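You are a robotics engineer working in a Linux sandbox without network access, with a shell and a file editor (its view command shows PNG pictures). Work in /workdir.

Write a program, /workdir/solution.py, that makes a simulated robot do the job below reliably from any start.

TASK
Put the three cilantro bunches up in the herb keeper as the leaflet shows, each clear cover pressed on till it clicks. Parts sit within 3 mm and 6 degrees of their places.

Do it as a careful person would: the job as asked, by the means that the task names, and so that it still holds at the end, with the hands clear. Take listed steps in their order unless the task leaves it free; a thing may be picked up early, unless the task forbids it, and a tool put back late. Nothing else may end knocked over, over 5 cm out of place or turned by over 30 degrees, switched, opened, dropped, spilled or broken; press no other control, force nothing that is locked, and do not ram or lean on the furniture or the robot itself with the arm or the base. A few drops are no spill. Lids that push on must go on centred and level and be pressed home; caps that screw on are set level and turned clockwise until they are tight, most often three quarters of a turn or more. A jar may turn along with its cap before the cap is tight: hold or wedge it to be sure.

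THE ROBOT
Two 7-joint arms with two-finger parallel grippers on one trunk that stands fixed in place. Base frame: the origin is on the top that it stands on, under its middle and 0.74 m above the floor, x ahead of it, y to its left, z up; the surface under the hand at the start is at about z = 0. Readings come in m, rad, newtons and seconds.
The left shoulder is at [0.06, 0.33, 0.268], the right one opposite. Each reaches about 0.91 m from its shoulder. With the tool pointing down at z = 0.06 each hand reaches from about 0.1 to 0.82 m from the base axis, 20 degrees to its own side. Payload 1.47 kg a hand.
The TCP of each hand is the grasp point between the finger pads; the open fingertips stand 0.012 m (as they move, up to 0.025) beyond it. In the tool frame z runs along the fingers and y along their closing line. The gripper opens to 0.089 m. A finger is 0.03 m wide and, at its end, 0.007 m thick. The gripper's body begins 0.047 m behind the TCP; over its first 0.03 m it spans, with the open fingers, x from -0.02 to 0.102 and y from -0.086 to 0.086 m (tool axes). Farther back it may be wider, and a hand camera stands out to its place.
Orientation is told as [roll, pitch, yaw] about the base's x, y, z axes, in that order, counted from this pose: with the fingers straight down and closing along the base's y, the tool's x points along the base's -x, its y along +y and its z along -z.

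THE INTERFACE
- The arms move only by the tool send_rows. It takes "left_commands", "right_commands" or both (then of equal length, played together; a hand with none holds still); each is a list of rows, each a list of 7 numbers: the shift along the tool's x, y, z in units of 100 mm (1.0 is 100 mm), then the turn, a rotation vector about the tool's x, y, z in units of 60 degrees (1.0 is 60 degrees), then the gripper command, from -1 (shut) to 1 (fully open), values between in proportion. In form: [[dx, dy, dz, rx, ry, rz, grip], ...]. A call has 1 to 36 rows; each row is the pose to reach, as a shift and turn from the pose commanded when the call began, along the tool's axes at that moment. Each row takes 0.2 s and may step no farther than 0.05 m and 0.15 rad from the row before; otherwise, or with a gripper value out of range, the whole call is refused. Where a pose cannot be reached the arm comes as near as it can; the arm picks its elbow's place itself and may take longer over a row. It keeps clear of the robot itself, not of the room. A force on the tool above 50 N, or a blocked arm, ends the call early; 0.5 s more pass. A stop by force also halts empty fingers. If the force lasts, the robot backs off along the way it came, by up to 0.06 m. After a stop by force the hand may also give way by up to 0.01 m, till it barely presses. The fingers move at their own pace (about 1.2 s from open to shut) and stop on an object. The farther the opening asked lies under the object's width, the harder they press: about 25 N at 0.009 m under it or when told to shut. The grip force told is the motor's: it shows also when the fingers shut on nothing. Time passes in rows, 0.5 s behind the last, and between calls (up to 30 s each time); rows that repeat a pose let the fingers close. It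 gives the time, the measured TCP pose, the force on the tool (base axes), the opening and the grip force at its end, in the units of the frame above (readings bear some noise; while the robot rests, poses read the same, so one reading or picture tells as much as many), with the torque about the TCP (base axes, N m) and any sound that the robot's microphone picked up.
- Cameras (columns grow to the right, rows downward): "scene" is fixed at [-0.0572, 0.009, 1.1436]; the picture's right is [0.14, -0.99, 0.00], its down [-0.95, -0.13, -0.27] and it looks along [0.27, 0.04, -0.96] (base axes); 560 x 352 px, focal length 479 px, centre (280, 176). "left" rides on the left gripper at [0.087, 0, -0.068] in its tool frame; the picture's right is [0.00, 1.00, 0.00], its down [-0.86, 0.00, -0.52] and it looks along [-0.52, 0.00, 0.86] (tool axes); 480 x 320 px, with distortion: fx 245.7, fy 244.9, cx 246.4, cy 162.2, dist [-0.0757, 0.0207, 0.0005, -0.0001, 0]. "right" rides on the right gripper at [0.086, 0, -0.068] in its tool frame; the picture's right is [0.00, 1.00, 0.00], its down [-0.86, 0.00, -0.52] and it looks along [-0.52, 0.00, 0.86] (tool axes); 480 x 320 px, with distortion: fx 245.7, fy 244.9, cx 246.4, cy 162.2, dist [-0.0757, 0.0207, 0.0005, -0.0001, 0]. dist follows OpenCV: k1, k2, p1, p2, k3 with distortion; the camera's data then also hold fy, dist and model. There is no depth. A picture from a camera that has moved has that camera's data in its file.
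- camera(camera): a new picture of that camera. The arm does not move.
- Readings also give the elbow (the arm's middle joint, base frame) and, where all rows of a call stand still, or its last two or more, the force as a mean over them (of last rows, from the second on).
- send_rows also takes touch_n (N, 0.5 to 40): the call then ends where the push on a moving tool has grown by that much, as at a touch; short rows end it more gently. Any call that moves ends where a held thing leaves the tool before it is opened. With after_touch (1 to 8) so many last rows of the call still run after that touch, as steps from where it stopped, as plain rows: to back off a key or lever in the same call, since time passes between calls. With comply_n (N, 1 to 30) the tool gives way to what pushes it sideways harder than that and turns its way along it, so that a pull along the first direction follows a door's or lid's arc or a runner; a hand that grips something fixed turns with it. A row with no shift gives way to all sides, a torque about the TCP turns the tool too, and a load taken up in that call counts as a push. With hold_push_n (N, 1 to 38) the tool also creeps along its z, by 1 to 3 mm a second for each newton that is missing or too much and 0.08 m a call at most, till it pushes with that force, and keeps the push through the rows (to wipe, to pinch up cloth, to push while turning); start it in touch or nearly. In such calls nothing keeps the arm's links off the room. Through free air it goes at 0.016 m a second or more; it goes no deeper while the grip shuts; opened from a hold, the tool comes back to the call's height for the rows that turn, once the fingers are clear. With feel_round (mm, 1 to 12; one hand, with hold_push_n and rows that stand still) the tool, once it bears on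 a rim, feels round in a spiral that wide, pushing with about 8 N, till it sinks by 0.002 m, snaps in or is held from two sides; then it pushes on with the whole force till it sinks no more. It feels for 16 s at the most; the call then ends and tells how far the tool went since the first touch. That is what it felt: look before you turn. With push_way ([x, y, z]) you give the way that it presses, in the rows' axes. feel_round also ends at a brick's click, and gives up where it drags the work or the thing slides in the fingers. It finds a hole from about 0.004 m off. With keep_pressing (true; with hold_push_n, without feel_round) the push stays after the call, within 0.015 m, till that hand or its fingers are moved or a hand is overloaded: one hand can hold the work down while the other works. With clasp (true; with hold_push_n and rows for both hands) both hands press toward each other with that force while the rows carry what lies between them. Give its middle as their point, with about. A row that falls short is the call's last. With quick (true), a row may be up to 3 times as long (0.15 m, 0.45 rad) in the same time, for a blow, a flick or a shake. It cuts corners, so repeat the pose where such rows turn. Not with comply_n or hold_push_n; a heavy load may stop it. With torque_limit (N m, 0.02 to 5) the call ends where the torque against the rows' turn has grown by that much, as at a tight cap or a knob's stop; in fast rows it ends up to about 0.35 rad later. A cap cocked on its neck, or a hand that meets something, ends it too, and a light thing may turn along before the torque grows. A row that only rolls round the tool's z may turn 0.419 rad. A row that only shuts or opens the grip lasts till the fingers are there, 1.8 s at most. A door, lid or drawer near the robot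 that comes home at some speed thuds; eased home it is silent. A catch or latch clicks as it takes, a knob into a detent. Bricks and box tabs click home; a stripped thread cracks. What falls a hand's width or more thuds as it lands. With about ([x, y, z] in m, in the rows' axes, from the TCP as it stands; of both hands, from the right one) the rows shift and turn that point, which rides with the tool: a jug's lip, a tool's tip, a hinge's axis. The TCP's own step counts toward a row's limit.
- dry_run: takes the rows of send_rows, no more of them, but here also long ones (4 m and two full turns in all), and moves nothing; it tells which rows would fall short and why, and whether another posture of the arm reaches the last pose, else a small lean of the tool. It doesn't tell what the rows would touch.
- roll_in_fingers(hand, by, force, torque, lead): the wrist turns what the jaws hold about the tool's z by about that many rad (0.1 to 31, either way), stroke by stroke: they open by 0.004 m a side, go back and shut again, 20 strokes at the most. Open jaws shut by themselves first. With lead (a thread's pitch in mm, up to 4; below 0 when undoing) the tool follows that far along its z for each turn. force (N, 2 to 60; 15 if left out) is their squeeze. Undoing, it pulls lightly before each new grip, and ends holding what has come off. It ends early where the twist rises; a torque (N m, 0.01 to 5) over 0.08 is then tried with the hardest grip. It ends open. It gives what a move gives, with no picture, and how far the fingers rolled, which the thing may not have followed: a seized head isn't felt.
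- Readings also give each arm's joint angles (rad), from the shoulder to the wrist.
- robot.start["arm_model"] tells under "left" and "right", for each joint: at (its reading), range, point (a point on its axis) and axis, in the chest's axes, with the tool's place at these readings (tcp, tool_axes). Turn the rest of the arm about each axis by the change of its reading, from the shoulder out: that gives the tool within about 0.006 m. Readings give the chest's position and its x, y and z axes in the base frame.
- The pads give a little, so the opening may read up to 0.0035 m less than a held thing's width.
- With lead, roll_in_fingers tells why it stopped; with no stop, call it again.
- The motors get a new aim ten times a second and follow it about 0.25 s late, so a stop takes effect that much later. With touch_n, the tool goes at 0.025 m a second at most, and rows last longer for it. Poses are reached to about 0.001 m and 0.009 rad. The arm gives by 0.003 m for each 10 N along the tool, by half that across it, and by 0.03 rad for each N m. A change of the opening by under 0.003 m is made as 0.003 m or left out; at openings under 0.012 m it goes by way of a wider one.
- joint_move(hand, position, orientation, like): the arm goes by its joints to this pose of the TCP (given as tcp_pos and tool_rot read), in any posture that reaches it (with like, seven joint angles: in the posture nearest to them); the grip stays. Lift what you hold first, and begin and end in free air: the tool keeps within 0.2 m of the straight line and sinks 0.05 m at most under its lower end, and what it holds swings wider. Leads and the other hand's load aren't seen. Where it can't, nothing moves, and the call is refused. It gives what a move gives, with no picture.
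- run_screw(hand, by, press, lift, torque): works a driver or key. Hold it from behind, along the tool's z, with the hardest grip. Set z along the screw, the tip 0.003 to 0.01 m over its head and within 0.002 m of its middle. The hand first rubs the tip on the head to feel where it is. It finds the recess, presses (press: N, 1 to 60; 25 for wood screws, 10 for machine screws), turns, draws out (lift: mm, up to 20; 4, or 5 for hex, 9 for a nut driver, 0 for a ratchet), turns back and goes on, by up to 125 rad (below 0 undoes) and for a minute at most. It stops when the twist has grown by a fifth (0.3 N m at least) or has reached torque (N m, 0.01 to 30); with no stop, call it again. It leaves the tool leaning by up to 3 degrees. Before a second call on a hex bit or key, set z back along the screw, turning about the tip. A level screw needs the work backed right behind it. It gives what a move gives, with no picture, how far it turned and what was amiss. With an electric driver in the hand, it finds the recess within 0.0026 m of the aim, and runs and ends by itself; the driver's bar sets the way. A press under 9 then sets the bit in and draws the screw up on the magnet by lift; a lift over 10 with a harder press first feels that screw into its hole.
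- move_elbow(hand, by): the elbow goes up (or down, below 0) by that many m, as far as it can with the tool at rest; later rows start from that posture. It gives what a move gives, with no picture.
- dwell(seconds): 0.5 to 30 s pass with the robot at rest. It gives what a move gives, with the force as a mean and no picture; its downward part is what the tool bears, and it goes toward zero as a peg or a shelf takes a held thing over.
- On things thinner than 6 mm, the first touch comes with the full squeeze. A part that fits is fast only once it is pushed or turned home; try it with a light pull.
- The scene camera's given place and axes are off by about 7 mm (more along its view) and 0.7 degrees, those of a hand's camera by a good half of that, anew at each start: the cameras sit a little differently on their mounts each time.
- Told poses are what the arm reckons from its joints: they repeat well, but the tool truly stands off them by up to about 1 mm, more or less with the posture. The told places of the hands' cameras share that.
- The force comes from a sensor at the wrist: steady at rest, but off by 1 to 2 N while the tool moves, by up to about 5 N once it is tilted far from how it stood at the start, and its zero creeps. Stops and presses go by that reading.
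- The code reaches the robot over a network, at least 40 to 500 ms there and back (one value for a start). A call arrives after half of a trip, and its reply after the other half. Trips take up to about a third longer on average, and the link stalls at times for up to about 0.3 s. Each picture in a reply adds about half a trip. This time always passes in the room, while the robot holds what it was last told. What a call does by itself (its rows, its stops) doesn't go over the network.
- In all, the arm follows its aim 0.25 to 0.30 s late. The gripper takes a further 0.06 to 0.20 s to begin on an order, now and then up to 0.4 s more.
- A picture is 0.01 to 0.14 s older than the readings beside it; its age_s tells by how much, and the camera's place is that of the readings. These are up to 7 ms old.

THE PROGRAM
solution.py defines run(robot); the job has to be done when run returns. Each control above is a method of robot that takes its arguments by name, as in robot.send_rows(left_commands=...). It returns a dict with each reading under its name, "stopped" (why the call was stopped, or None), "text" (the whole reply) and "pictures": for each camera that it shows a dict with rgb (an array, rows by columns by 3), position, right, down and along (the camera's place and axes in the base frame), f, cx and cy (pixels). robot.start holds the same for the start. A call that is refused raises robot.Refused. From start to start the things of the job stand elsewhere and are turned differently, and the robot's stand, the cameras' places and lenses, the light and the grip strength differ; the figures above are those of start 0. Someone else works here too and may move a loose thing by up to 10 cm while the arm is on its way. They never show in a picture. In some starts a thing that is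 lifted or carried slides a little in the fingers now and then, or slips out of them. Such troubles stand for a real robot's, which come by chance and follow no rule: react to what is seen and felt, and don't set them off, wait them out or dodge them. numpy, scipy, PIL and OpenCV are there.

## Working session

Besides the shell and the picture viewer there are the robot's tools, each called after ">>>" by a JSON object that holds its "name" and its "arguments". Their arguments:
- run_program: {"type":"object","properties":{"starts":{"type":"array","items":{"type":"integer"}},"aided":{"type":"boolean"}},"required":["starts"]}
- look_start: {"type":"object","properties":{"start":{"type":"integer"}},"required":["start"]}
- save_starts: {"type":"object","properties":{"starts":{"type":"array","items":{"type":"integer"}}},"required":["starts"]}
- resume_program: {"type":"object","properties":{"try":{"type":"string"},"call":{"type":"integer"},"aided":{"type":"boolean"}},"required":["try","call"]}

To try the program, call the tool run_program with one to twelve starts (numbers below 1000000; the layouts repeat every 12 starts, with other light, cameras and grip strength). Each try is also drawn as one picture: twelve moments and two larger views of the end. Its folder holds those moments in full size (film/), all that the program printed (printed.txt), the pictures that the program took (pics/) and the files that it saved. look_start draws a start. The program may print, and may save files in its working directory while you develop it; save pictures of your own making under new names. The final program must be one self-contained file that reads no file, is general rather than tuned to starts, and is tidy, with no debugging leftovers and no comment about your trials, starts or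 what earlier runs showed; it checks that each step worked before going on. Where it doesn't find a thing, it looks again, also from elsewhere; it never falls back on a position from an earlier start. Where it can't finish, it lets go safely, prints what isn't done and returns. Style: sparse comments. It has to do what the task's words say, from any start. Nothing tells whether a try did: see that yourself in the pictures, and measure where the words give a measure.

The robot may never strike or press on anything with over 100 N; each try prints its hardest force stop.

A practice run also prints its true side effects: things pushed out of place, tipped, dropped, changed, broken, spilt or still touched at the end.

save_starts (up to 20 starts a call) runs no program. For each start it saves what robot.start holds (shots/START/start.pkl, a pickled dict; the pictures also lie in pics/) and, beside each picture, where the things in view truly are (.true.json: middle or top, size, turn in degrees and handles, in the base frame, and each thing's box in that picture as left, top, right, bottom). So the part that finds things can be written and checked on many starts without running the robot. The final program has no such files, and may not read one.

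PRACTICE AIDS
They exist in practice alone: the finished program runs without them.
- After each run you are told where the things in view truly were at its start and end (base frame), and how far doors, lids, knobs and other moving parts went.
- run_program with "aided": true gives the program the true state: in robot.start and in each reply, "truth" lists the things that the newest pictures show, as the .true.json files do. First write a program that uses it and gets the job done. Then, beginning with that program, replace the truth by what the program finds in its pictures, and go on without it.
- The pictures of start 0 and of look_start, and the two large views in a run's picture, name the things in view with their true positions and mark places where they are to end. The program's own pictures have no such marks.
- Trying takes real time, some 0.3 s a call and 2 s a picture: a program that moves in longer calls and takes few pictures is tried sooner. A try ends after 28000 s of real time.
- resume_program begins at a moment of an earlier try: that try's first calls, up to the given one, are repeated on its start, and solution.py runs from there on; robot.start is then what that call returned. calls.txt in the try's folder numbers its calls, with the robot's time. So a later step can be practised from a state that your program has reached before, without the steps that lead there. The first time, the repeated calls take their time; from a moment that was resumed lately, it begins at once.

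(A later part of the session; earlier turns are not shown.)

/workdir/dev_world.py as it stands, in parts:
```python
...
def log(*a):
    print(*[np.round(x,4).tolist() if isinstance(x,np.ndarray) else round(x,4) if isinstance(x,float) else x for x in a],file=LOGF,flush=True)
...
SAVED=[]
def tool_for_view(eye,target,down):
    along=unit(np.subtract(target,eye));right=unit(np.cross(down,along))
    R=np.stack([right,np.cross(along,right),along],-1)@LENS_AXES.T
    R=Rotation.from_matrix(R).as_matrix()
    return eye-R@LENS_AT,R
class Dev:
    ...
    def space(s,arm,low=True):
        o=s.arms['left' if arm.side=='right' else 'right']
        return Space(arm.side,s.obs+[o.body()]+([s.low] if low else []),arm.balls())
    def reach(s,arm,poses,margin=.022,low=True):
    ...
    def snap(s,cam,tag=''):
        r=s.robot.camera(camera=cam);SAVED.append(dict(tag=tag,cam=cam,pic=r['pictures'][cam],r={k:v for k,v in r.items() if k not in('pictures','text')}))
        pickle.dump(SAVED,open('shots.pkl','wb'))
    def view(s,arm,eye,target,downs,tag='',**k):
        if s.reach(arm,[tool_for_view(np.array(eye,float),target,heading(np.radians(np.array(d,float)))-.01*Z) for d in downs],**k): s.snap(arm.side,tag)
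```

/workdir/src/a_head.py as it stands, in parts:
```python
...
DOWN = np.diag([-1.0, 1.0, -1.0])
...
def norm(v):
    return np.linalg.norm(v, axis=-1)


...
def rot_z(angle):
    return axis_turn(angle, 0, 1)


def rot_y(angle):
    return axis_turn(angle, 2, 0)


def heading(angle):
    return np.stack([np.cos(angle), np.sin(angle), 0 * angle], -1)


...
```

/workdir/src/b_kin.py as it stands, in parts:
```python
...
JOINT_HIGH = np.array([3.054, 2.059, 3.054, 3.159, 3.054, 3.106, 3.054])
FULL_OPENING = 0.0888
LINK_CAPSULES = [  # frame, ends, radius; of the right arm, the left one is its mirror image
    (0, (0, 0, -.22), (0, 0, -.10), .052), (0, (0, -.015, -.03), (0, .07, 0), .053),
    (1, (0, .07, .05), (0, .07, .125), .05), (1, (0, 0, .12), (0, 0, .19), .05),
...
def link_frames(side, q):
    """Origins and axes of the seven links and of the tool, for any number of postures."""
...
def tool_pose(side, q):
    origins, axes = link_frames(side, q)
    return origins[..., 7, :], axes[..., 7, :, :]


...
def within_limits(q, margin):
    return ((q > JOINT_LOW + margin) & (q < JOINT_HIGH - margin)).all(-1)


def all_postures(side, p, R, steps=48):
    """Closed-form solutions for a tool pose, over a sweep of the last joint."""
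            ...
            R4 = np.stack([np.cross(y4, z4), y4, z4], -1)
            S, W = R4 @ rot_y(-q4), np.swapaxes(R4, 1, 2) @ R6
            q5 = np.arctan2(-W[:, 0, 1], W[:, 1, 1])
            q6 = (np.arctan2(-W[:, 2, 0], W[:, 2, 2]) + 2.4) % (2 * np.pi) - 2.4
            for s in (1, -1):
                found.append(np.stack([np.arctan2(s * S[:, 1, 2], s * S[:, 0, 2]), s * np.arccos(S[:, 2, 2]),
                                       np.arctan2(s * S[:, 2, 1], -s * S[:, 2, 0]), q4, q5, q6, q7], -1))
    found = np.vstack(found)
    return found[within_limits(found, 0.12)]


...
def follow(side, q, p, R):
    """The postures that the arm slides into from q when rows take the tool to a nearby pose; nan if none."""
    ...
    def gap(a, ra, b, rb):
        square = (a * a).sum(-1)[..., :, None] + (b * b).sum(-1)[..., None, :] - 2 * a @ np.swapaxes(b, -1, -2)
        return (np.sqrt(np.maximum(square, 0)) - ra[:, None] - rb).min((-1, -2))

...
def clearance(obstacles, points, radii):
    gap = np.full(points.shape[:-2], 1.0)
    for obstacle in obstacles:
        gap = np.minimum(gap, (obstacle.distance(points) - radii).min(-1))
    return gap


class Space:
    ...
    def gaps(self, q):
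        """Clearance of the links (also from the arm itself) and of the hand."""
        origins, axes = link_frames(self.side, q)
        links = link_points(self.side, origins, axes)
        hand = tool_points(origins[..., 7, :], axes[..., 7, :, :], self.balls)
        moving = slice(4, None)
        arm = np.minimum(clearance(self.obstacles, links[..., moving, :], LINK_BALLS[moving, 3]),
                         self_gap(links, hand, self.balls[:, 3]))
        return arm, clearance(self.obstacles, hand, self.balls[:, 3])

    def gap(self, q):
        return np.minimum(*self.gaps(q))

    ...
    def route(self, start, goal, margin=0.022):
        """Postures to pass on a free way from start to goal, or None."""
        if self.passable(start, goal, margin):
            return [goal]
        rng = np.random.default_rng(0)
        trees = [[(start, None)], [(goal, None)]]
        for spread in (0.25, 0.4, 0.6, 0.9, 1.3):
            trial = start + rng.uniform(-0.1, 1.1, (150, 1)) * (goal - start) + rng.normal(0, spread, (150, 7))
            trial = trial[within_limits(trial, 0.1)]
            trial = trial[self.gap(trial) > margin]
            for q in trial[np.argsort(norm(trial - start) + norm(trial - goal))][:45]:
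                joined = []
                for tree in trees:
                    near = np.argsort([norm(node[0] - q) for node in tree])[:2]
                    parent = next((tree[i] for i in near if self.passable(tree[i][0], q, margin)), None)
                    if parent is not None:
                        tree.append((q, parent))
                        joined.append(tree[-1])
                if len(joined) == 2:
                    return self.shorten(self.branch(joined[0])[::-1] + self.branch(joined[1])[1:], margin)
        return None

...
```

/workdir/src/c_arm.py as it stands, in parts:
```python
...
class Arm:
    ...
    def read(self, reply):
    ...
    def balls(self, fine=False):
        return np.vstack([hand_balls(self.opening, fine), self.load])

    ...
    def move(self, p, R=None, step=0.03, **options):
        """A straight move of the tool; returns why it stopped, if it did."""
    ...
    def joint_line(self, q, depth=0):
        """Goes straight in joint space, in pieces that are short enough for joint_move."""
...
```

```bash
cd /workdir; D=runs/005_start0; head -8 $D/calls.txt; cat > t.py <<'E'
import sys,time,pickle
exec(open('src/a_head.py').read()+open('src/b_kin.py').read()+open('src/c_arm.py').read()+open('dev_world.py').read())
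np.set_printoptions(precision=3,suppress=True,linewidth=150)
class Rb:
    Refused=KeyError
    def joint_move(s,hand,position,orientation,like):
        print(hand,np.array(like),np.array(position));r=dict(s.start);r[hand+'_joint angles']=like;r[hand+'_tcp_pos']=position;r[hand+'_tool_rot']=orientation;return r
rb=Rb();rb.start=pickle.load(open('shots/0/start.pkl','rb'));rb.start['truth']=__import__('json').load(open('shots/0/pics/000_scene.true.json'))
d=Dev(rb);A=d.arms['right'];print(A.q,d.space(A).gaps(A.q))
p,R=np.array([.30,-.27,.40]),DOWN
Q=all_postures('right',p,R);print(np.c_[Q,d.space(A).gap(Q)][d.space(A).gap(Q)>0.01])
d.reach(A,[(p,R)])
E
python3 t.py
```

```text
1 2.5 s joint_move
2 4.9 s joint_move
3 9.4 s joint_move
4 11.0 s joint_move
5 13.6 s joint_move
6 15.9 s joint_move
7 18.4 s joint_move
8 18.9 s camera
[ 0.798  0.068  0.058  1.684 -0.005  1.389 -2.288] (np.float64(0.08552789959260693), np.float64(0.06013418071058558))
[[-0.296  1.623  2.932  1.905 -0.655  2.794 -0.91   0.01 ]
 [ 0.782  1.624 -2.934  1.904  0.653  2.796  1.395  0.016]
 [ 0.874  1.607 -2.889  1.924  0.692  2.74   1.516  0.025]
 [ 0.977  1.582 -2.84   1.946  0.72   2.674  1.637  0.038]
 [ 1.091  1.548 -2.788  1.967  0.736  2.599  1.759  0.05 ]
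 [ 1.215  1.503 -2.734  1.989  0.739  2.515  1.88   0.064]
 [ 1.348  1.447 -2.684  2.011  0.729  2.423  2.001  0.033]
 [ 2.273  0.971 -2.63   2.12   0.44   1.895  2.729  0.038]
 [ 2.452  0.897 -2.684  2.133  0.366  1.835  2.85   0.042]
 [-2.788 -1.652  0.031  1.805  0.197  2.985  0.546  0.017]
 [-2.741 -1.651  0.045  1.813  0.274  2.974  0.667  0.018]
 [-2.692 -1.651  0.062  1.823  0.349  2.959  0.788  0.016]
 [-2.638 -1.65   0.083  1.836  0.42   2.939  0.91   0.012]
 [-2.441 -1.635  0.169  1.885  0.605  2.843  1.273  0.01 ]
 [-2.36  -1.624  0.208  1.904  0.653  2.796  1.395  0.016]
 [-2.268 -1.607  0.252  1.924  0.692  2.74   1.516  0.025]
 [-2.165 -1.582  0.302  1.946  0.72   2.674  1.637  0.038]
 [-2.051 -1.548  0.354  1.967  0.736  2.599  1.759  0.05 ]
 [-1.927 -1.503  0.407  1.989  0.739  2.515  1.88   0.064]
 [-1.793 -1.447  0.458  2.011  0.729  2.423  2.001  0.033]
 [-0.869 -0.971  0.512  2.12   0.44   1.895  2.729  0.038]
 [-0.689 -0.897  0.458  2.133  0.366  1.835  2.85   0.075]]
right [ 0.699  0.393 -0.702  1.768  0.466  1.512 -1.276] [ 0.507 -0.225  0.177]
right [ 1.224  0.772 -1.074  1.573  0.448  1.956 -0.23 ] [ 0.418 -0.147  0.175]
right [ 1.091  1.548 -2.788  1.967  0.736  2.599  1.759] [ 0.3  -0.27  0.4 ]
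```

View /workdir/v/a.png

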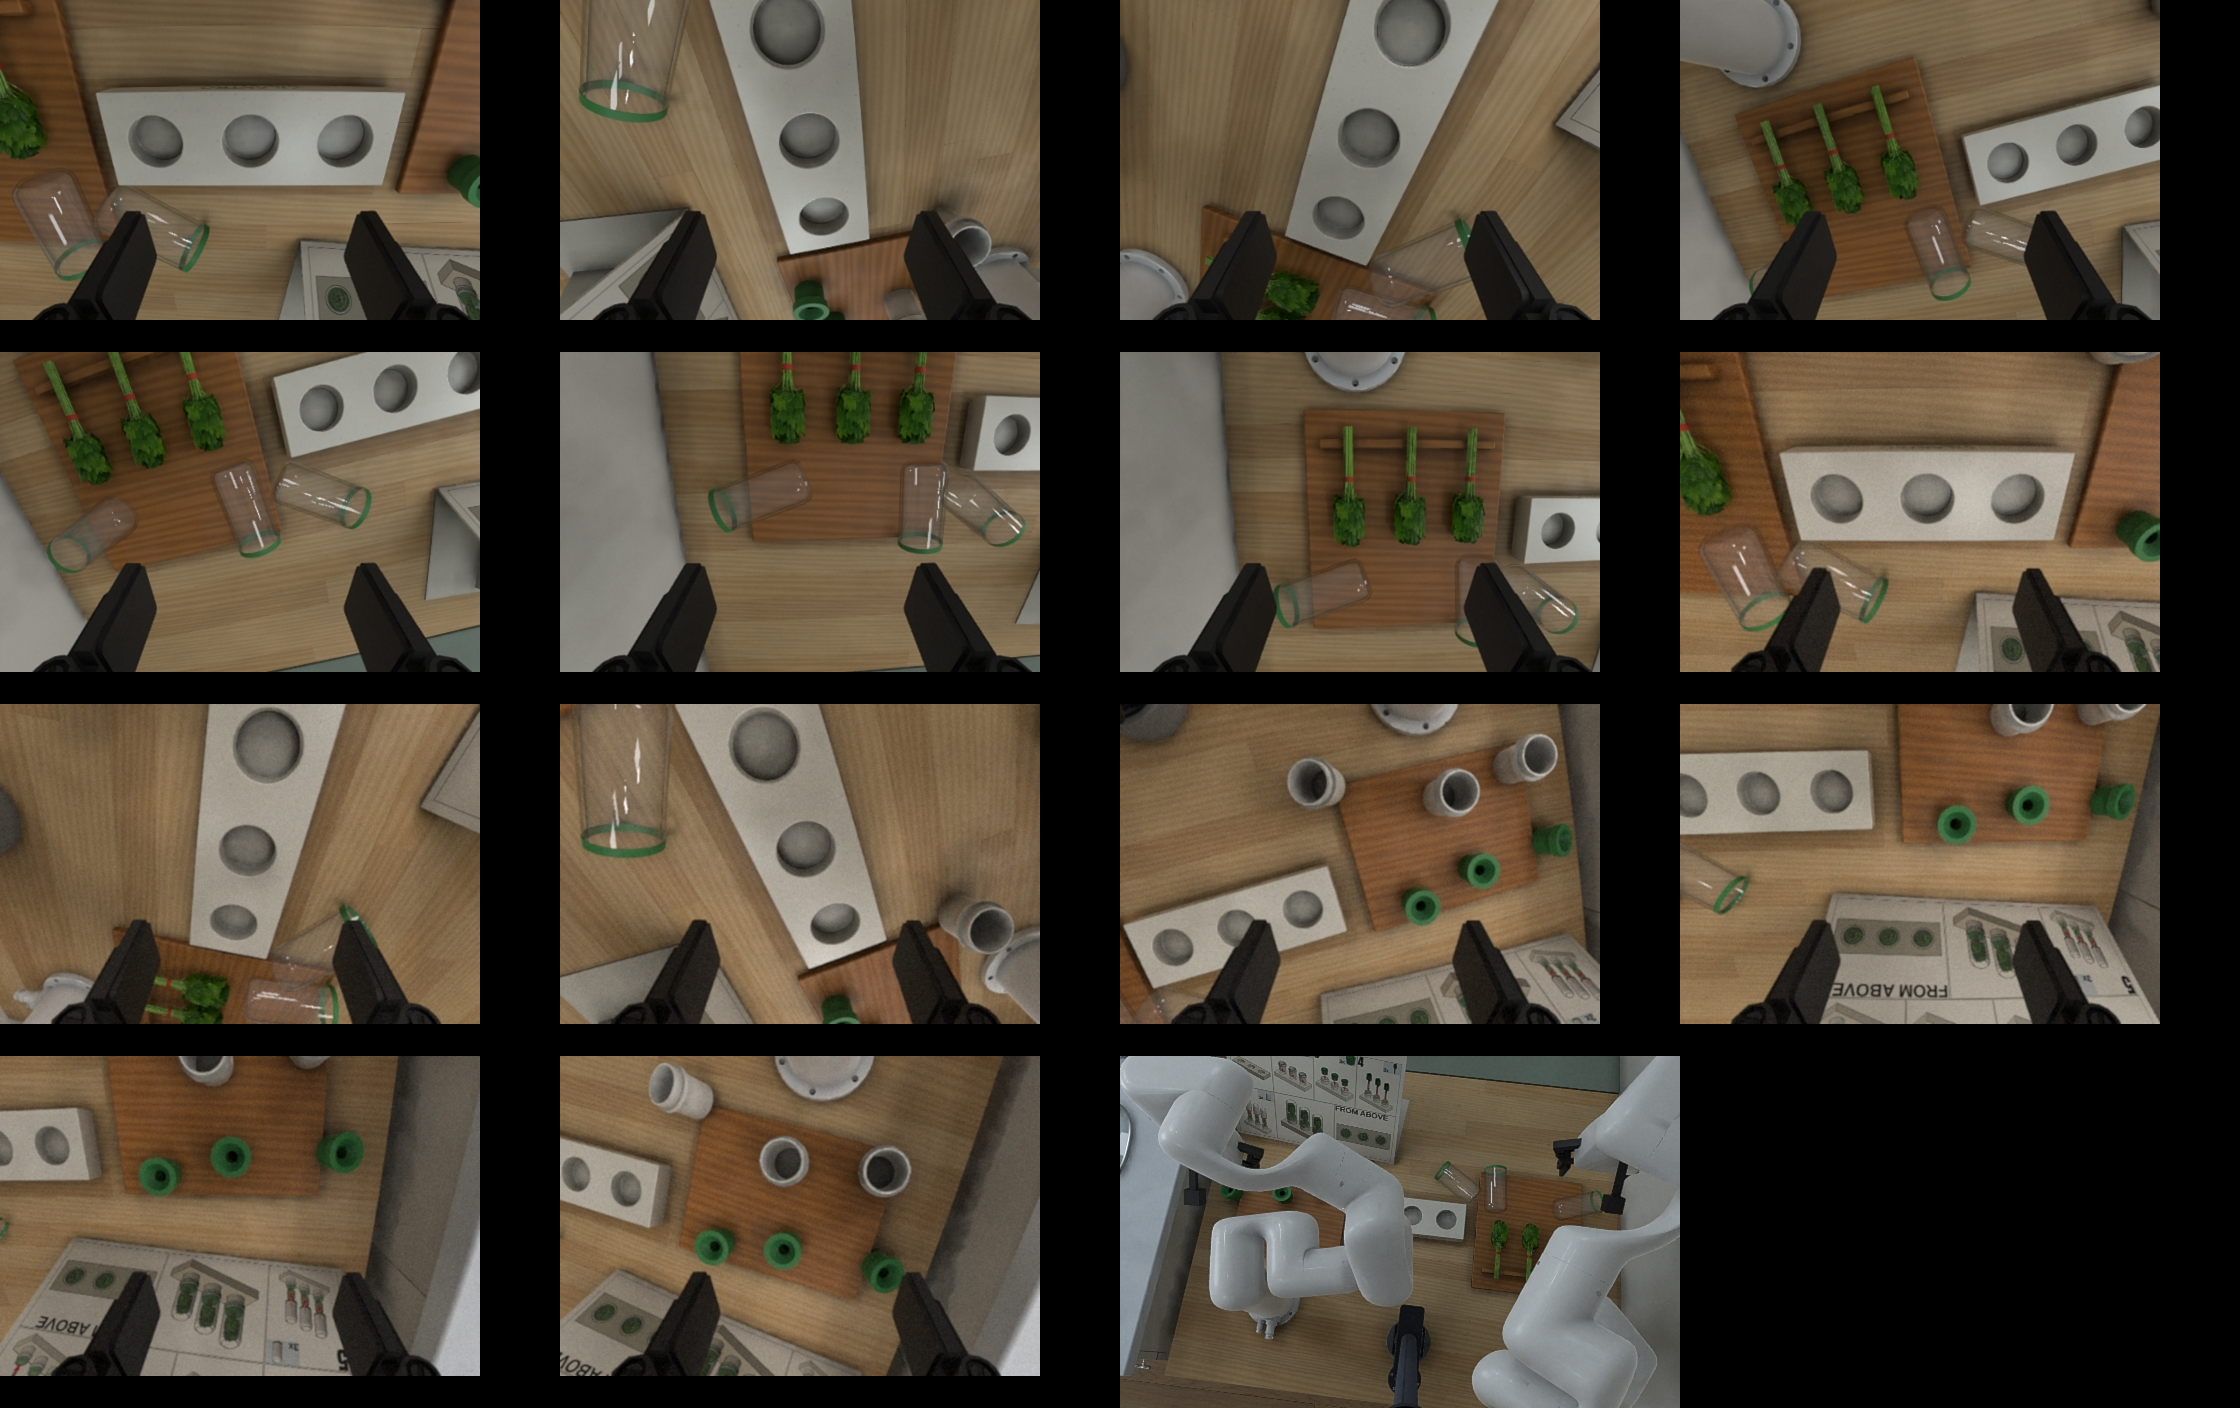

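```bash
cd /workdir; cat > e4.py <<'E'
def run(robot):
    d=Dev(robot);L,R=d.arms['left'],d.arms['right'];b=d.b
    d.reach(L,[(np.array([.35,.45,.42]),DOWN)])
    rng=np.random.default_rng(1);rec=[]
    js=R.joint_step
    def step(q):
        q0=R.q.copy();t=R.reply['time_s']
        js(q);rec.append(dict(q0=q0,want=q,got=R.q.copy(),dt=R.reply['time_s']-t,p=R.p,R=R.R));pickle.dump(rec,open('rec.pkl','wb'))
    R.joint_step=step
    n=0
    while n<70:
        p=rng.uniform([.2,-.42,.17],[.5,0.05,.3]);Rr=rot_z(rng.uniform(-3.14,3.14))@rot_y(rng.uniform(0,1.5))@rot_z(rng.choice([0,np.pi]))@DOWN
        sp=d.space(R);Q=all_postures('right',p,Rr);Q=Q[sp.gap(Q)>.05];Q=Q[norm(Q-R.q)<3.5]
        if not len(Q):continue
        q=Q[rng.integers(len(Q))];w=sp.route(R.q,q,.04)
        if w is None or len(w)>1: continue
        n+=1
        try:
            for x in w:R.joint_line(x)
            R.move(p-[0,0,.03]);rec[-1]['rows']=R.q.copy();R.move(p);rec[-1]['back']=R.q.copy()
        except Trouble as e: log('trouble',e)
E
cat src/a_head.py src/b_kin.py src/c_arm.py dev_world.py e4.py > solution.py
```

```text
(no output)
```

>>> {"name": "run_program", "arguments": {"starts": [3], "aided": true}}

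```text
start 3: the program ran to its end; ended at 411 s after 221 calls; force stops 0; side effects: none; picture: runs/006_start3/film.png
truly, at the start (base frame, m): keeper cup middle [0.211, 0.153, 0.039], turned 24.0 degrees; stem holder middle [0.338, 0.185, 0.028], turned -122.0 degrees; cilantro bunch middle [0.292, -0.289, 0.03], turned -90.0 degrees; keeper cup middle [0.248, 0.253, 0.039], turned -76.0 degrees; stem holder middle [0.414, 0.255, 0.028], turned -92.0 degrees; cilantro bunch middle [0.292, -0.364, 0.03], turned -90.0 degrees; keeper cup middle [0.27, 0.33, 0.039], turned -94.0 degrees; stem holder middle [0.428, 0.321, 0.028], turned -3.0 degrees; cilantro bunch middle [0.292, -0.439, 0.03], turned -90.0 degrees; clear cover middle [0.25, -0.175, 0.028], turned 46.0 degrees; clear cover middle [0.446, -0.231, 0.037], turned 145.0 degrees; clear cover middle [0.421, -0.461, 0.038], turned -54.0 degrees; herb keeper base middle [0.35, -0.074, 0.016], turned -90.0 degrees; herb keeper leaflet middle [0.619, 0.103, 0.133], turned -84.0 degrees; cup board middle [0.319, 0.237, 0.005], turned -94.0 degrees; herb board middle [0.345, -0.364, 0.011], turned -90.0 degrees
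truly, at the end (base frame, m): keeper cup middle [0.211, 0.153, 0.039], turned 24.0 degrees; stem holder middle [0.338, 0.185, 0.028], turned -122.0 degrees; cilantro bunch middle [0.292, -0.289, 0.03], turned -90.0 degrees; keeper cup middle [0.248, 0.253, 0.039], turned -76.0 degrees; stem holder middle [0.414, 0.255, 0.028], turned -92.0 degrees; cilantro bunch middle [0.292, -0.364, 0.03], turned -90.0 degrees; keeper cup middle [0.27, 0.33, 0.039], turned -94.0 degrees; stem holder middle [0.428, 0.321, 0.028], turned -3.0 degrees; cilantro bunch middle [0.292, -0.439, 0.03], turned -90.0 degrees; clear cover middle [0.25, -0.175, 0.028], turned 46.0 degrees; clear cover middle [0.446, -0.231, 0.037], turned 145.0 degrees; clear cover middle [0.421, -0.461, 0.038], turned -54.0 degrees; herb keeper base middle [0.35, -0.074, 0.016], turned -90.0 degrees; herb keeper leaflet middle [0.619, 0.103, 0.133], turned -84.0 degrees; cup board middle [0.319, 0.237, 0.005], turned -94.0 degrees; glass lid middle [0.38, 0.73, 0.2], turned -86.0 degrees
```

```bash
cd /workdir; D=$(ls -d runs/* | tail -1); cut -c1-400 $D/log.txt | head -20; cat > t.py <<'E'
import sys,time,pickle
exec(open('src/a_head.py').read()+open('src/b_kin.py').read())
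np.set_printoptions(precision=2,suppress=True,linewidth=170)
rec=pickle.load(open(sys.argv[1]+'/rec.pkl','rb'))
rows=[]
for r in rec:
    O,_=link_frames('right',r['want']);G,_=link_frames('right',r['got'])
    m=abs(r['want']-r['got']).max();dr=-1;bk=-1
    if 'back' in r:
        p,R=tool_pose('right',r['want']);f=follow('right',r['got'],p-[0,0,.03],R);dr=abs(f-r['rows']).max();bk=abs(r['back']-r['got']).max()
    rows.append((m,O[3],G[3],O[4],dr,bk,r['dt'],abs(r['got']-r['q0']).max(),r['want']))
rows.sort(key=lambda x:x[1][2])
for x in rows:
    if x[0]>.06 or x[4]>.06 or x[1][2]<.4: print('%.2f'%x[0],x[1],x[2],x[3],'%.2f %.2f dt %.1f %.1f'%x[4:8],x[8])
print(len(rows))
E
python3 t.py $D
```

```text
left route 1 [1.307, -1.087, -0.693, 1.864, -0.723, 2.115, -2.632] miss 0.0297 1.5
0.04 [ 0.2  -0.09  0.36] [ 0.2  -0.09  0.37] [ 0.4  -0.37  0.4 ] 0.01 0.00 dt 2.3 1.0 [ 1.22  1.29 -1.86  2.34  1.    2.75 -0.18]
0.04 [-0.17 -0.18  0.37] [-0.18 -0.19  0.37] [ 0.14 -0.25  0.51] 0.01 0.00 dt 3.8 2.4 [-0.5  -1.38  0.42  2.72  0.45  1.72 -0.55]
0.02 [-0.2  -0.41  0.37] [-0.21 -0.41  0.38] [ 0.1  -0.34  0.53] 0.01 0.01 dt 3.0 1.6 [ 0.3  -1.38 -0.07  2.73 -0.24  1.64  0.79]
0.08 [ 0.31 -0.42  0.4 ] [ 0.31 -0.41  0.41] [ 0.64 -0.29  0.36] 0.01 0.01 dt 2.4 1.1 [-0.51  1.    1.04  1.29 -0.92  2.64 -0.06]
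0.14 [-0.11 -0.16  0.45] [-0.11 -0.15  0.44] [ 0.22 -0.27  0.42] 0.07 0.08 dt 4.5 3.0 [ 2.5   1.06 -2.46  2.83 -2.29 -0.35  2.85]
0.08 [-0.05 -0.19  0.5 ] [-0.06 -0.17  0.49] [ 0.27 -0.19  0.36] 0.01 0.00 dt 2.3 1.1 [ 2.5   0.72 -2.06  2.71 -0.85  1.12  2.12]
0.10 [ 0.08 -0.15  0.51] [ 0.07 -0.15  0.5 ] [0.3  0.11 0.51] 0.02 0.03 dt 3.8 2.3 [-1.43 -0.51  2.23  1.45 -2.81 -1.38 -1.52]
0.07 [ 0.05 -0.17  0.52] [ 0.06 -0.18  0.53] [ 0.37 -0.12  0.38] 0.01 0.01 dt 2.6 1.3 [ 1.97  0.56 -1.56  2.25 -2.13 -1.37 -2.49]
0.08 [ 0.01 -0.18  0.52] [ 0.02 -0.16  0.51] [ 0.3  -0.37  0.47] 0.01 0.00 dt 2.8 1.5 [ 2.09  0.71 -2.49  2.53 -2.04 -1.29  1.39]
0.07 [ 0.12 -0.2   0.53] [ 0.12 -0.2   0.53] [ 0.42 -0.04  0.44] 0.01 0.02 dt 3.2 1.8 [ 1.46  0.38 -0.93  1.82 -2.66 -1.26 -2.49]
0.08 [-0.08 -0.32  0.53] [-0.08 -0.31  0.53] [ 0.25 -0.28  0.43] 0.05 0.06 dt 3.5 2.1 [ 0.02 -0.67  0.18  2.75 -2.83 -0.76  2.61]
0.09 [-0.06 -0.26  0.53] [-0.06 -0.24  0.53] [ 0.29 -0.24  0.5 ] 0.09 0.10 dt 3.9 2.5 [ 2.78  0.63 -2.61  2.45 -2.39 -0.98 -1.03]
0.07 [ 0.16 -0.24  0.54] [ 0.16 -0.25  0.54] [ 0.5  -0.2   0.45] 0.04 0.03 dt 3.1 1.7 [ 1.05  0.33 -0.89  1.85 -2.88 -1.08 -2.49]
0.09 [ 0.12 -0.42  0.55] [ 0.12 -0.4   0.55] [ 0.42 -0.32  0.38] 0.01 0.02 dt 2.5 1.1 [-1.44  0.32  1.58  2.33 -2.74 -0.88  1.27]
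0.08 [ 0.12 -0.39  0.55] [ 0.11 -0.38  0.56] [ 0.29 -0.22  0.3 ] 0.03 0.05 dt 3.4 2.0 [ 1.71 -0.3  -1.24  2.75  2.02  0.99 -2.85]
0.08 [ 0.14 -0.3   0.55] [ 0.13 -0.31  0.56] [ 0.28 -0.37  0.24] 0.02 0.01 dt 2.8 1.4 [ 1.05  0.17 -1.21  2.84 -1.46 -1.13  0.3 ]
0.08 [-0.01 -0.29  0.55] [-0.   -0.29  0.56] [ 0.19 -0.01  0.46] 0.01 0.04 dt 4.7 2.2 [ 0.05 -0.33  1.01  2.25  2.71 -0.6  -2.  ]
0.19 [ 0.01 -0.27  0.55] [ 0.02 -0.25  0.55] [ 0.28 -0.45  0.43] 0.14 0.23 dt 3.4 2.0 [ 2.39  0.45 -2.93  2.6  -2.88 -0.92  2.  ]
0.12 [ 0.   -0.28  0.56] [-0.   -0.27  0.55] [ 0.34 -0.27  0.47] 0.16 0.22 dt 4.9 3.3 [ 2.8   0.4  -2.68  2.42 -2.89 -1.09 -1.52]
0.14 [ 0.02 -0.27  0.56] [ 0.02 -0.25  0.55] [ 0.37 -0.26  0.49] 0.02 0.01 dt 2.9 1.4 [ 2.59  0.36 -2.5   2.28 -2.47 -1.26  1.27]
0.07 [ 0.09 -0.27  0.56] [ 0.08 -0.26  0.56] [ 0.43 -0.2   0.53] -1.00 -1.00 dt 2.9 1.2 [ 2.06  0.18 -1.84  1.92  0.42  2.44  0.37]
0.10 [ 0.11 -0.32  0.56] [ 0.1  -0.32  0.56] [ 0.36 -0.13  0.41] 0.02 0.02 dt 4.3 2.7 [ 1.7  -0.06 -1.09  2.28 -2.71 -0.85  1.52]
0.22 [ 0.09 -0.33  0.56] [ 0.09 -0.34  0.56] [ 0.42 -0.39  0.46] 0.00 0.00 dt 2.2 0.9 [-0.23 -0.07  0.05  2.16 -2.53 -1.08 -1.76]
0.08 [ 0.08 -0.32  0.56] [ 0.08 -0.32  0.56] [ 0.17 -0.    0.45] 0.01 0.02 dt 2.1 0.9 [ 1.71 -0.14 -0.44  2.26 -0.37  2.03  2.85]
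80
```

```bash
cd /workdir; python3 - <<'E'
import re
s=open('src/b_kin.py').read()
s=s.replace("""        return arm, clearance(self.obstacles, hand, self.balls[:, 3])
""","""        arm = np.minimum(arm, origins[..., 3, 2] - LOWEST_ELBOW)
        return arm, clearance(self.obstacles, hand, self.balls[:, 3])
""")
s=s.replace("FULL_OPENING = 0.0888\n","FULL_OPENING = 0.0888\nLOWEST_ELBOW = 0.34  # the controller lifts an elbow that is asked to be lower\n")
s=s.replace("within_limits(found, 0.12)","within_limits(found, 0.18)").replace("within_limits(trial, 0.1)","within_limits(trial, 0.2)")
open('src/b_kin.py','w').write(s)
E
cat > e3.py <<'E'
def run(robot):
    d=Dev(robot);L,R=d.arms['left'],d.arms['right'];b=d.b
    def park(A):
        sg=1 if A.side=='left' else -1
        d.reach(A,[(np.array([.33,sg*.33,.36]),rot_z(a)@DOWN) for a in np.radians(np.arange(0,360,30))],.035)
    park(R);park(L)
    for A,sg in ((R,-1),(L,1)):
        t=b+[0,0,.03]
        for eye,dn in (((-.08,0,.22),0),((0,sg*.07,.24),-sg*90),((0,-sg*.07,.24),sg*90),((.0,0,.22),0)):
            d.view(A,b+eye,t+heading(np.radians(float(dn)))*.02,[dn,dn+15,dn-15],'cal')
        for (x,y),(tx,ty) in (((-.08,.15),(-.02,.18)),((.0,.17),(.11,.2)),((.0,.36),(.11,.34)),((-.08,.36),(-.02,.34))):
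            d.view(A,b+[x,sg*y,.33],b+[tx,sg*ty,0],[0,15,-15,30,-30],'survey')
        T=SAVED[-1]['r']['truth'];T=T['things'] if isinstance(T,dict) else T
        for t in T:
            c=np.array(t['centre'])
            if t['name'] in (('keeper cup','stem holder') if sg>0 else ('clear cover','cilantro bunch')) and (t['tilt']!=0 or abs(c[0]-b[0])<.05) and (t['name']!='cilantro bunch' or c[1]>b[1]-.25):
                for rad in (.03,.11):
                    az=np.radians(np.arange(0,360,30))
                    if d.reach(A,[tool_for_view(c-rad*heading(a)+[0,0,np.sqrt(.19**2-rad**2)],c,heading(a)-.01*Z) for a in az],.012): d.snap(A.side,'close '+t['name'])
        park(A)
    d.snap('scene','parked')
E
cat src/a_head.py src/b_kin.py src/c_arm.py dev_world.py e3.py > solution.py
```

```text
(no output)
```

>>> {"name": "run_program", "arguments": {"starts": [0,1,2,5,7,8], "aided": true}}

```text
start 0: the program ran to its end; ended at 127 s after 81 calls; force stops 0; side effects: none; picture: runs/007_start0/film.png
truly, at the start (base frame, m): keeper cup middle [0.159, 0.174, 0.035], turned -28.0 degrees; stem holder middle [0.34, 0.258, 0.028], turned 169.0 degrees; cilantro bunch middle [0.242, -0.189, 0.03], turned -90.0 degrees; keeper cup middle [0.21, 0.326, 0.039], turned -90.0 degrees; stem holder middle [0.317, 0.349, 0.028], turned 136.0 degrees; cilantro bunch middle [0.242, -0.264, 0.03], turned -90.0 degrees; keeper cup middle [0.192, 0.437, 0.039], turned 96.0 degrees; stem holder middle [0.312, 0.477, 0.023], turned 22.0 degrees; cilantro bunch middle [0.242, -0.339, 0.03], turned -90.0 degrees; clear cover middle [0.399, -0.08, 0.028], turned -125.0 degrees; clear cover middle [0.388, -0.171, 0.038], turned -177.0 degrees; clear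 cover middle [0.371, -0.371, 0.038], turned -159.0 degrees; cup board middle [0.265, 0.326, 0.005], turned -90.0 degrees; herb keeper base middle [0.3, 0.026, 0.016], turned -90.0 degrees; herb keeper leaflet middle [0.557, 0.289, 0.133], turned -96.0 degrees; glass lid middle [0.33, 0.83, 0.2], turned -86.0 degrees
truly, at the end (base frame, m): keeper cup middle [0.159, 0.174, 0.035], turned -28.0 degrees; stem holder middle [0.34, 0.258, 0.028], turned 169.0 degrees; cilantro bunch middle [0.242, -0.189, 0.03], turned -90.0 degrees; keeper cup middle [0.21, 0.326, 0.039], turned -90.0 degrees; stem holder middle [0.317, 0.349, 0.028], turned 136.0 degrees; cilantro bunch middle [0.242, -0.264, 0.03], turned -90.0 degrees; keeper cup middle [0.192, 0.437, 0.039], turned 96.0 degrees; stem holder middle [0.312, 0.477, 0.023], turned 22.0 degrees; cilantro bunch middle [0.242, -0.339, 0.03], turned -90.0 degrees; clear cover middle [0.399, -0.08, 0.028], turned -125.0 degrees; clear cover middle [0.388, -0.171, 0.038], turned -177.0 degrees; clear cover middle [0.371, -0.371, 0.038], turned -159.0 degrees; herb keeper leaflet middle [0.557, 0.289, 0.133], turned -96.0 degrees; cup board middle [0.265, 0.326, 0.005], turned -90.0 degrees; herb board middle [0.295, -0.264, 0.011], turned -90.0 degrees
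truly, parts that move: top right island unit drawer slides from 0 (shut) to 475 (open) mm: 0 at the start, 0 to 0 on the way, 0 at the end

start 1: the program ran to its end; ended at 104 s after 75 calls; force stops 0; side effects: none; picture: runs/007_start1/film.png
truly, at the start (base frame, m): keeper cup middle [0.236, 0.124, 0.039], turned -21.0 degrees; stem holder middle [0.325, 0.099, 0.028], turned 97.0 degrees; cilantro bunch middle [0.3, -0.298, 0.03], turned -90.0 degrees; keeper cup middle [0.26, 0.216, 0.039], turned -93.0 degrees; stem holder middle [0.396, 0.175, 0.028], turned -18.0 degrees; cilantro bunch middle [0.3, -0.373, 0.03], turned -90.0 degrees; keeper cup middle [0.217, 0.319, 0.039], turned 131.0 degrees; stem holder middle [0.414, 0.277, 0.028], turned -21.0 degrees; cilantro bunch middle [0.3, -0.448, 0.03], turned -90.0 degrees; clear cover middle [0.408, -0.287, 0.038], turned 163.0 degrees; clear cover middle [0.45, -0.164, 0.028], turned 89.0 degrees; clear cover middle [0.448, -0.503, 0.037], turned 177.0 degrees; herb keeper base middle [0.35, -0.074, 0.016], turned -90.0 degrees; cup board middle [0.315, 0.213, 0.005], turned -93.0 degrees; herb keeper leaflet middle [0.603, 0.149, 0.133], turned -82.0 degrees; herb board middle [0.353, -0.373, 0.011], turned -90.0 degrees
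truly, at the end (base frame, m): keeper cup middle [0.236, 0.124, 0.039], turned -21.0 degrees; stem holder middle [0.325, 0.099, 0.028], turned 97.0 degrees; cilantro bunch middle [0.3, -0.298, 0.03], turned -90.0 degrees; keeper cup middle [0.26, 0.216, 0.039], turned -93.0 degrees; stem holder middle [0.396, 0.175, 0.028], turned -18.0 degrees; cilantro bunch middle [0.3, -0.373, 0.03], turned -90.0 degrees; keeper cup middle [0.217, 0.319, 0.039], turned 131.0 degrees; stem holder middle [0.414, 0.277, 0.028], turned -21.0 degrees; cilantro bunch middle [0.3, -0.448, 0.03], turned -90.0 degrees; clear cover middle [0.408, -0.287, 0.038], turned 163.0 degrees; clear cover middle [0.45, -0.164, 0.028], turned 89.0 degrees; clear cover middle [0.448, -0.503, 0.037], turned 177.0 degrees; herb board middle [0.353, -0.373, 0.011], turned -90.0 degrees; cup board middle [0.315, 0.213, 0.005], turned -93.0 degrees; herb keeper leaflet middle [0.603, 0.149, 0.133], turned -82.0 degrees; herb keeper base middle [0.35, -0.074, 0.016], turned -90.0 degrees

start 2: the program crashed; ended at 88 s after 70 calls; force stops 0; side effects: none; picture: runs/007_start2/film.png
truly, at the start (base frame, m): keeper cup middle [0.227, 0.188, 0.039], turned -113.0 degrees; stem holder middle [0.21, 0.425, 0.024], turned 175.0 degrees; cilantro bunch middle [0.245, -0.26, 0.03], turned -93.0 degrees; keeper cup middle [0.21, 0.276, 0.039], turned -90.0 degrees; stem holder middle [0.289, 0.314, 0.028], turned -16.0 degrees; cilantro bunch middle [0.242, -0.335, 0.03], turned -93.0 degrees; keeper cup middle [0.42, 0.394, 0.026], turned 87.0 degrees; stem holder middle [0.296, 0.387, 0.028], turned -172.0 degrees; cilantro bunch middle [0.239, -0.41, 0.03], turned -93.0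 degrees; clear cover middle [0.413, -0.12, 0.028], turned 47.0 degrees; clear cover middle [0.428, -0.314, 0.038], turned 169.0 degrees; clear cover middle [0.422, -0.418, 0.038], turned 62.0 degrees; herb keeper leaflet middle [0.536, 0.225, 0.133], turned -96.0 degrees; cup board middle [0.265, 0.276, 0.005], turned -90.0 degrees; herb keeper base middle [0.3, -0.024, 0.016], turned -90.0 degrees
truly, at the end (base frame, m): keeper cup middle [0.227, 0.188, 0.039], turned -113.0 degrees; stem holder middle [0.21, 0.425, 0.024], turned 175.0 degrees; cilantro bunch middle [0.245, -0.26, 0.03], turned -93.0 degrees; keeper cup middle [0.21, 0.276, 0.039], turned -90.0 degrees; stem holder middle [0.289, 0.314, 0.028], turned -16.0 degrees; cilantro bunch middle [0.242, -0.335, 0.03], turned -93.0 degrees; keeper cup middle [0.42, 0.394, 0.026], turned 87.0 degrees; stem holder middle [0.296, 0.387, 0.028], turned -172.0 degrees; cilantro bunch middle [0.239, -0.41, 0.03], turned -93.0 degrees; clear cover middle [0.413, -0.12, 0.028], turned 47.0 degrees; clear cover middle [0.428, -0.314, 0.038], turned 169.0 degrees; clear cover middle [0.422, -0.418, 0.038], turned 62.0 degrees; cup board middle [0.265, 0.276, 0.005], turned -90.0 degrees; herb board middle [0.295, -0.337, 0.011], turned -93.0 degrees; herb keeper leaflet middle [0.536, 0.225, 0.133], turned -96.0 degrees
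Traceback (most recent call last):
  File "solution.py", line 401, in joint_line
    return self.joint_step(q)
           ~~~~~~~~~~~~~~~^^^
  File "solution.py", line 388, in joint_step
    self.read(self.robot.joint_move(hand=self.side, position=p.tolist(), orientation=angles.tolist(),
              ~~~~~~~~~~~~~~~~~~~~~^^^^^^^^^^^^^^^^^^^^^^^^^^^^^^^^^^^^^^^^^^^^^^^^^^^^^^^^^^^^^^^^^^
Refused: it found no way there; nothing moved

The above exception was the direct cause of the following exception:

Traceback (most recent call last):
  File "solution.py", line 469, in run
    if d.reach(A,[tool_for_view(c-rad*heading(a)+[0,0,np.sqrt(.19**2-rad**2)],c,heading(a)-.01*Z) for a in az],.012): d.snap(A.side,'close '+t['name'])
       ~~~~~~~^^^^^^^^^^^^^^^^^^^^^^^^^^^^^^^^^^^^^^^^^^^^^^^^^^^^^^^^^^^^^^^^^^^^^^^^^^^^^^^^^^^^^^^^^^^^^^^^^^^^^^
  File "solution.py", line 443, in reach
    for x in w: arm.joint_line(x)
                ~~~~~~~~~~~~~~^^^
  File "solution.py", line 407, in joint_line
    return self.joint_line(q, depth + 1)
           ~~~~~~~~~~~~~~~^^^^^^^^^^^^^^
  File "solution.py", line 407, in joint_line
    return self.joint_line(q, depth + 1)
           ~~~~~~~~~~~~~~~^^^^^^^^^^^^^^
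  File "solution.py", line 407, in joint_line
    return self.joint_line(q, depth + 1)
           ~~~~~~~~~~~~~~~^^^^^^^^^^^^^^
  File "solution.py", line 406, in joint_line
    self.joint_line((self.q + q) / 2, depth + 1)
    ~~~~~~~~~~~~~~~^^^^^^^^^^^^^^^^^^^^^^^^^^^^^
  File "solution.py", line 405, in joint_line
    raise Trouble(f"a move was refused: {refusal}") from refusal
<run_path>.Trouble: a move was refused: it found no way there; nothing moved

start 5: the program ran to its end; ended at 79 s after 71 calls; force stops 0; side effects: none; picture: runs/007_start5/film.png
truly, at the start (base frame, m): keeper cup middle [0.231, 0.113, 0.039], turned 112.0 degrees; stem holder middle [0.313, 0.107, 0.028], turned -21.0 degrees; cilantro bunch middle [0.242, -0.289, 0.03], turned -90.0 degrees; keeper cup middle [0.19, 0.233, 0.039], turned 111.0 degrees; stem holder middle [0.289, 0.25, 0.028], turned 82.0 degrees; cilantro bunch middle [0.242, -0.364, 0.03], turned -90.0 degrees; keeper cup middle [0.224, 0.349, 0.039], turned 42.0 degrees; stem holder middle [0.363, 0.256, 0.028], turned -91.0 degrees; cilantro bunch middle [0.242, -0.439, 0.03], turned -90.0 degrees; clear cover middle [0.2, -0.191, 0.033], turned 149.0 degrees; clear cover middle [0.416, -0.17, 0.028], turned -62.0 degrees; clear cover middle [0.382, -0.509, 0.035], turned -134.0 degrees; herb keeper leaflet middle [0.542, 0.205, 0.133], turned -83.0 degrees; herb keeper base middle [0.3, -0.074, 0.016], turned -90.0 degrees; cup board middle [0.268, 0.228, 0.005], turned -87.0 degrees
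truly, at the end (base frame, m): keeper cup middle [0.231, 0.113, 0.039], turned 112.0 degrees; stem holder middle [0.313, 0.107, 0.028], turned -21.0 degrees; cilantro bunch middle [0.242, -0.289, 0.03], turned -90.0 degrees; keeper cup middle [0.19, 0.233, 0.039], turned 111.0 degrees; stem holder middle [0.289, 0.25, 0.028], turned 82.0 degrees; cilantro bunch middle [0.242, -0.364, 0.03], turned -90.0 degrees; keeper cup middle [0.224, 0.349, 0.039], turned 42.0 degrees; stem holder middle [0.363, 0.256, 0.028], turned -91.0 degrees; cilantro bunch middle [0.242, -0.439, 0.03], turned -90.0 degrees; clear cover middle [0.2, -0.191, 0.033], turned 149.0 degrees; clear cover middle [0.416, -0.17, 0.028], turned -62.0 degrees; clear cover middle [0.382, -0.509, 0.035], turned -134.0 degrees; herb board middle [0.295, -0.364, 0.011], turned -90.0 degrees; herb keeper leaflet middle [0.542, 0.205, 0.133], turned -83.0 degrees; cup board middle [0.268, 0.228, 0.005], turned -87.0 degrees; herb keeper base middle [0.3, -0.074, 0.016], turned -90.0 degrees

start 7: the program crashed; ended at 94 s after 74 calls; force stops 0; side effects: none; picture: runs/007_start7/film.png
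truly, at the start (base frame, m): keeper cup middle [0.408, 0.253, 0.039], turned 0.0 degrees; stem holder middle [0.335, 0.146, 0.028], turned -123.0 degrees; cilantro bunch middle [0.301, -0.281, 0.03], turned -98.0 degrees; keeper cup middle [0.26, 0.226, 0.039], turned -90.0 degrees; stem holder middle [0.329, 0.279, 0.028], turned -178.0 degrees; cilantro bunch middle [0.291, -0.355, 0.03], turned -98.0 degrees; keeper cup middle [0.193, 0.321, 0.035], turned -99.0 degrees; stem holder middle [0.345, 0.396, 0.022], turned -166.0 degrees; cilantro bunch middle [0.281, -0.43, 0.03], turned -98.0 degrees; clear cover middle [0.483, -0.216, 0.028], turned 158.0 degrees; clear cover middle [0.447, -0.377, 0.066], turned -98.0 degrees; clear cover middle [0.435, -0.466, 0.066], turned -98.0 degrees; herb keeper base middle [0.35, -0.074, 0.016], turned -90.0 degrees; herb keeper leaflet middle [0.62, 0.149, 0.133], turned -99.0 degrees; cup board middle [0.315, 0.226, 0.005], turned -90.0 degrees; herb board middle [0.344, -0.363, 0.011], turned -98.0 degrees
truly, at the end (base frame, m): stem holder middle [0.335, 0.146, 0.028], turned -123.0 degrees; cilantro bunch middle [0.301, -0.281, 0.03], turned -98.0 degrees; keeper cup middle [0.26, 0.226, 0.039], turned -90.0 degrees; stem holder middle [0.329, 0.279, 0.028], turned -178.0 degrees; cilantro bunch middle [0.291, -0.355, 0.03], turned -98.0 degrees; keeper cup middle [0.193, 0.321, 0.035], turned -99.0 degrees; stem holder middle [0.345, 0.396, 0.022], turned -166.0 degrees; cilantro bunch middle [0.281, -0.43, 0.03], turned -98.0 degrees; clear cover middle [0.483, -0.216, 0.028], turned 158.0 degrees; clear cover middle [0.447, -0.377, 0.066], turned -98.0 degrees; clear cover middle [0.435, -0.466, 0.066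], turned -98.0 degrees; cup board middle [0.315, 0.226, 0.005], turned -90.0 degrees; herb board middle [0.344, -0.363, 0.011], turned -98.0 degrees; herb keeper leaflet middle [0.62, 0.149, 0.133], turned -99.0 degrees; glass lid middle [0.38, 0.73, 0.2], turned -86.0 degrees; herb keeper base middle [0.35, -0.074, 0.016], turned -90.0 degrees
Traceback (most recent call last):
  File "solution.py", line 401, in joint_line
    return self.joint_step(q)
           ~~~~~~~~~~~~~~~^^^
  File "solution.py", line 388, in joint_step
    self.read(self.robot.joint_move(hand=self.side, position=p.tolist(), orientation=angles.tolist(),
              ~~~~~~~~~~~~~~~~~~~~~^^^^^^^^^^^^^^^^^^^^^^^^^^^^^^^^^^^^^^^^^^^^^^^^^^^^^^^^^^^^^^^^^^
Refused: it found no way there; nothing moved

The above exception was the direct cause of the following exception:

Traceback (most recent call last):
  File "solution.py", line 469, in run
    if d.reach(A,[tool_for_view(c-rad*heading(a)+[0,0,np.sqrt(.19**2-rad**2)],c,heading(a)-.01*Z) for a in az],.012): d.snap(A.side,'close '+t['name'])
       ~~~~~~~^^^^^^^^^^^^^^^^^^^^^^^^^^^^^^^^^^^^^^^^^^^^^^^^^^^^^^^^^^^^^^^^^^^^^^^^^^^^^^^^^^^^^^^^^^^^^^^^^^^^^^
  File "solution.py", line 443, in reach
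    for x in w: arm.joint_line(x)
                ~~~~~~~~~~~~~~^^^
  File "solution.py", line 407, in joint_line
    return self.joint_line(q, depth + 1)
           ~~~~~~~~~~~~~~~^^^^^^^^^^^^^^
  File "solution.py", line 407, in joint_line
    return self.joint_line(q, depth + 1)
           ~~~~~~~~~~~~~~~^^^^^^^^^^^^^^
  File "solution.py", line 407, in joint_line
    return self.joint_line(q, depth + 1)
           ~~~~~~~~~~~~~~~^^^^^^^^^^^^^^
  File "solution.py", line 405, in joint_line
    raise Trouble(f"a move was refused: {refusal}") from refusal
<run_path>.Trouble: a move was refused: it found no way there; nothing moved

start 8: the program crashed; ended at 101 s after 86 calls; force stops 0; side effects: none; picture: runs/007_start8/film.png
truly, at the start (base frame, m): keeper cup middle [0.24, 0.031, 0.026], turned 177.0 degrees; stem holder middle [0.36, 0.105, 0.028], turned 98.0 degrees; cilantro bunch middle [0.292, -0.289, 0.03], turned -90.0 degrees; keeper cup middle [0.222, 0.238, 0.039], turned 63.0 degrees; stem holder middle [0.385, 0.212, 0.028], turned -14.0 degrees; cilantro bunch middle [0.292, -0.364, 0.03], turned -90.0 degrees; keeper cup middle [0.266, 0.422, 0.026], turned -41.0 degrees; stem holder middle [0.427, 0.357, 0.024], turned 91.0 degrees; cilantro bunch middle [0.292, -0.439, 0.03], turned -90.0 degrees; clear cover middle [0.496, -0.14, 0.028], turned 52.0 degrees; clear cover middle [0.432, -0.352, 0.038], turned 166.0 degrees; clear cover middle [0.45, -0.454, 0.066], turned -90.0 degrees; herb keeper base middle [0.35, -0.074, 0.016], turned -90.0 degrees; herb keeper leaflet middle [0.601, 0.198, 0.133], turned -78.0 degrees; cup board middle [0.309, 0.222, 0.005], turned -93.0 degrees
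truly, at the end (base frame, m): stem holder middle [0.36, 0.105, 0.028], turned 98.0 degrees; cilantro bunch middle [0.292, -0.289, 0.03], turned -90.0 degrees; stem holder middle [0.385, 0.212, 0.028], turned -14.0 degrees; cilantro bunch middle [0.292, -0.364, 0.03], turned -90.0 degrees; keeper cup middle [0.266, 0.422, 0.026], turned -41.0 degrees; stem holder middle [0.427, 0.357, 0.024], turned 91.0 degrees; cilantro bunch middle [0.292, -0.439, 0.03], turned -90.0 degrees; clear cover middle [0.441, -0.303, 0.038], turned 80.0 degrees; clear cover middle [0.811, -0.194, 0.028], turned 46.0 degrees; cup board middle [0.309, 0.222, 0.005], turned -93.0 degrees; herb keeper leaflet middle [0.601, 0.198, 0.133], turned -78.0 degrees; herb board middle [0.345, -0.364, 0.011], turned -90.0 degrees; glass lid middle [0.38, 0.73, 0.2], turned -86.0 degrees; herb keeper base middle [0.35, -0.074, 0.016], turned -90.0 degrees
Traceback (most recent call last):
  File "solution.py", line 401, in joint_line
    return self.joint_step(q)
           ~~~~~~~~~~~~~~~^^^
  File "solution.py", line 388, in joint_step
    self.read(self.robot.joint_move(hand=self.side, position=p.tolist(), orientation=angles.tolist(),
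              ~~~~~~~~~~~~~~~~~~~~~^^^^^^^^^^^^^^^^^^^^^^^^^^^^^^^^^^^^^^^^^^^^^^^^^^^^^^^^^^^^^^^^^^
Refused: it found no way there; nothing moved

The above exception was the direct cause of the following exception:

Traceback (most recent call last):
  File "solution.py", line 470, in run
    park(A)
    ~~~~^^^
  File "solution.py", line 455, in park
    d.reach(A,[(np.array([.33,sg*.33,.36]),rot_z(a)@DOWN) for a in np.radians(np.arange(0,360,30))],.035)
    ~~~~~~~^^^^^^^^^^^^^^^^^^^^^^^^^^^^^^^^^^^^^^^^^^^^^^^^^^^^^^^^^^^^^^^^^^^^^^^^^^^^^^^^^^^^^^^^^^^^^^
  File "solution.py", line 443, in reach
    for x in w: arm.joint_line(x)
                ~~~~~~~~~~~~~~^^^
  File "solution.py", line 407, in joint_line
    return self.joint_line(q, depth + 1)
           ~~~~~~~~~~~~~~~^^^^^^^^^^^^^^
  File "solution.py", line 407, in joint_line
    return self.joint_line(q, depth + 1)
           ~~~~~~~~~~~~~~~^^^^^^^^^^^^^^
  File "solution.py", line 407, in joint_line
    return self.joint_line(q, depth + 1)
           ~~~~~~~~~~~~~~~^^^^^^^^^^^^^^
  File "solution.py", line 405, in joint_line
    raise Trouble(f"a move was refused: {refusal}") from refusal
<run_path>.Trouble: a move was refused: it found no way there; nothing moved
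```

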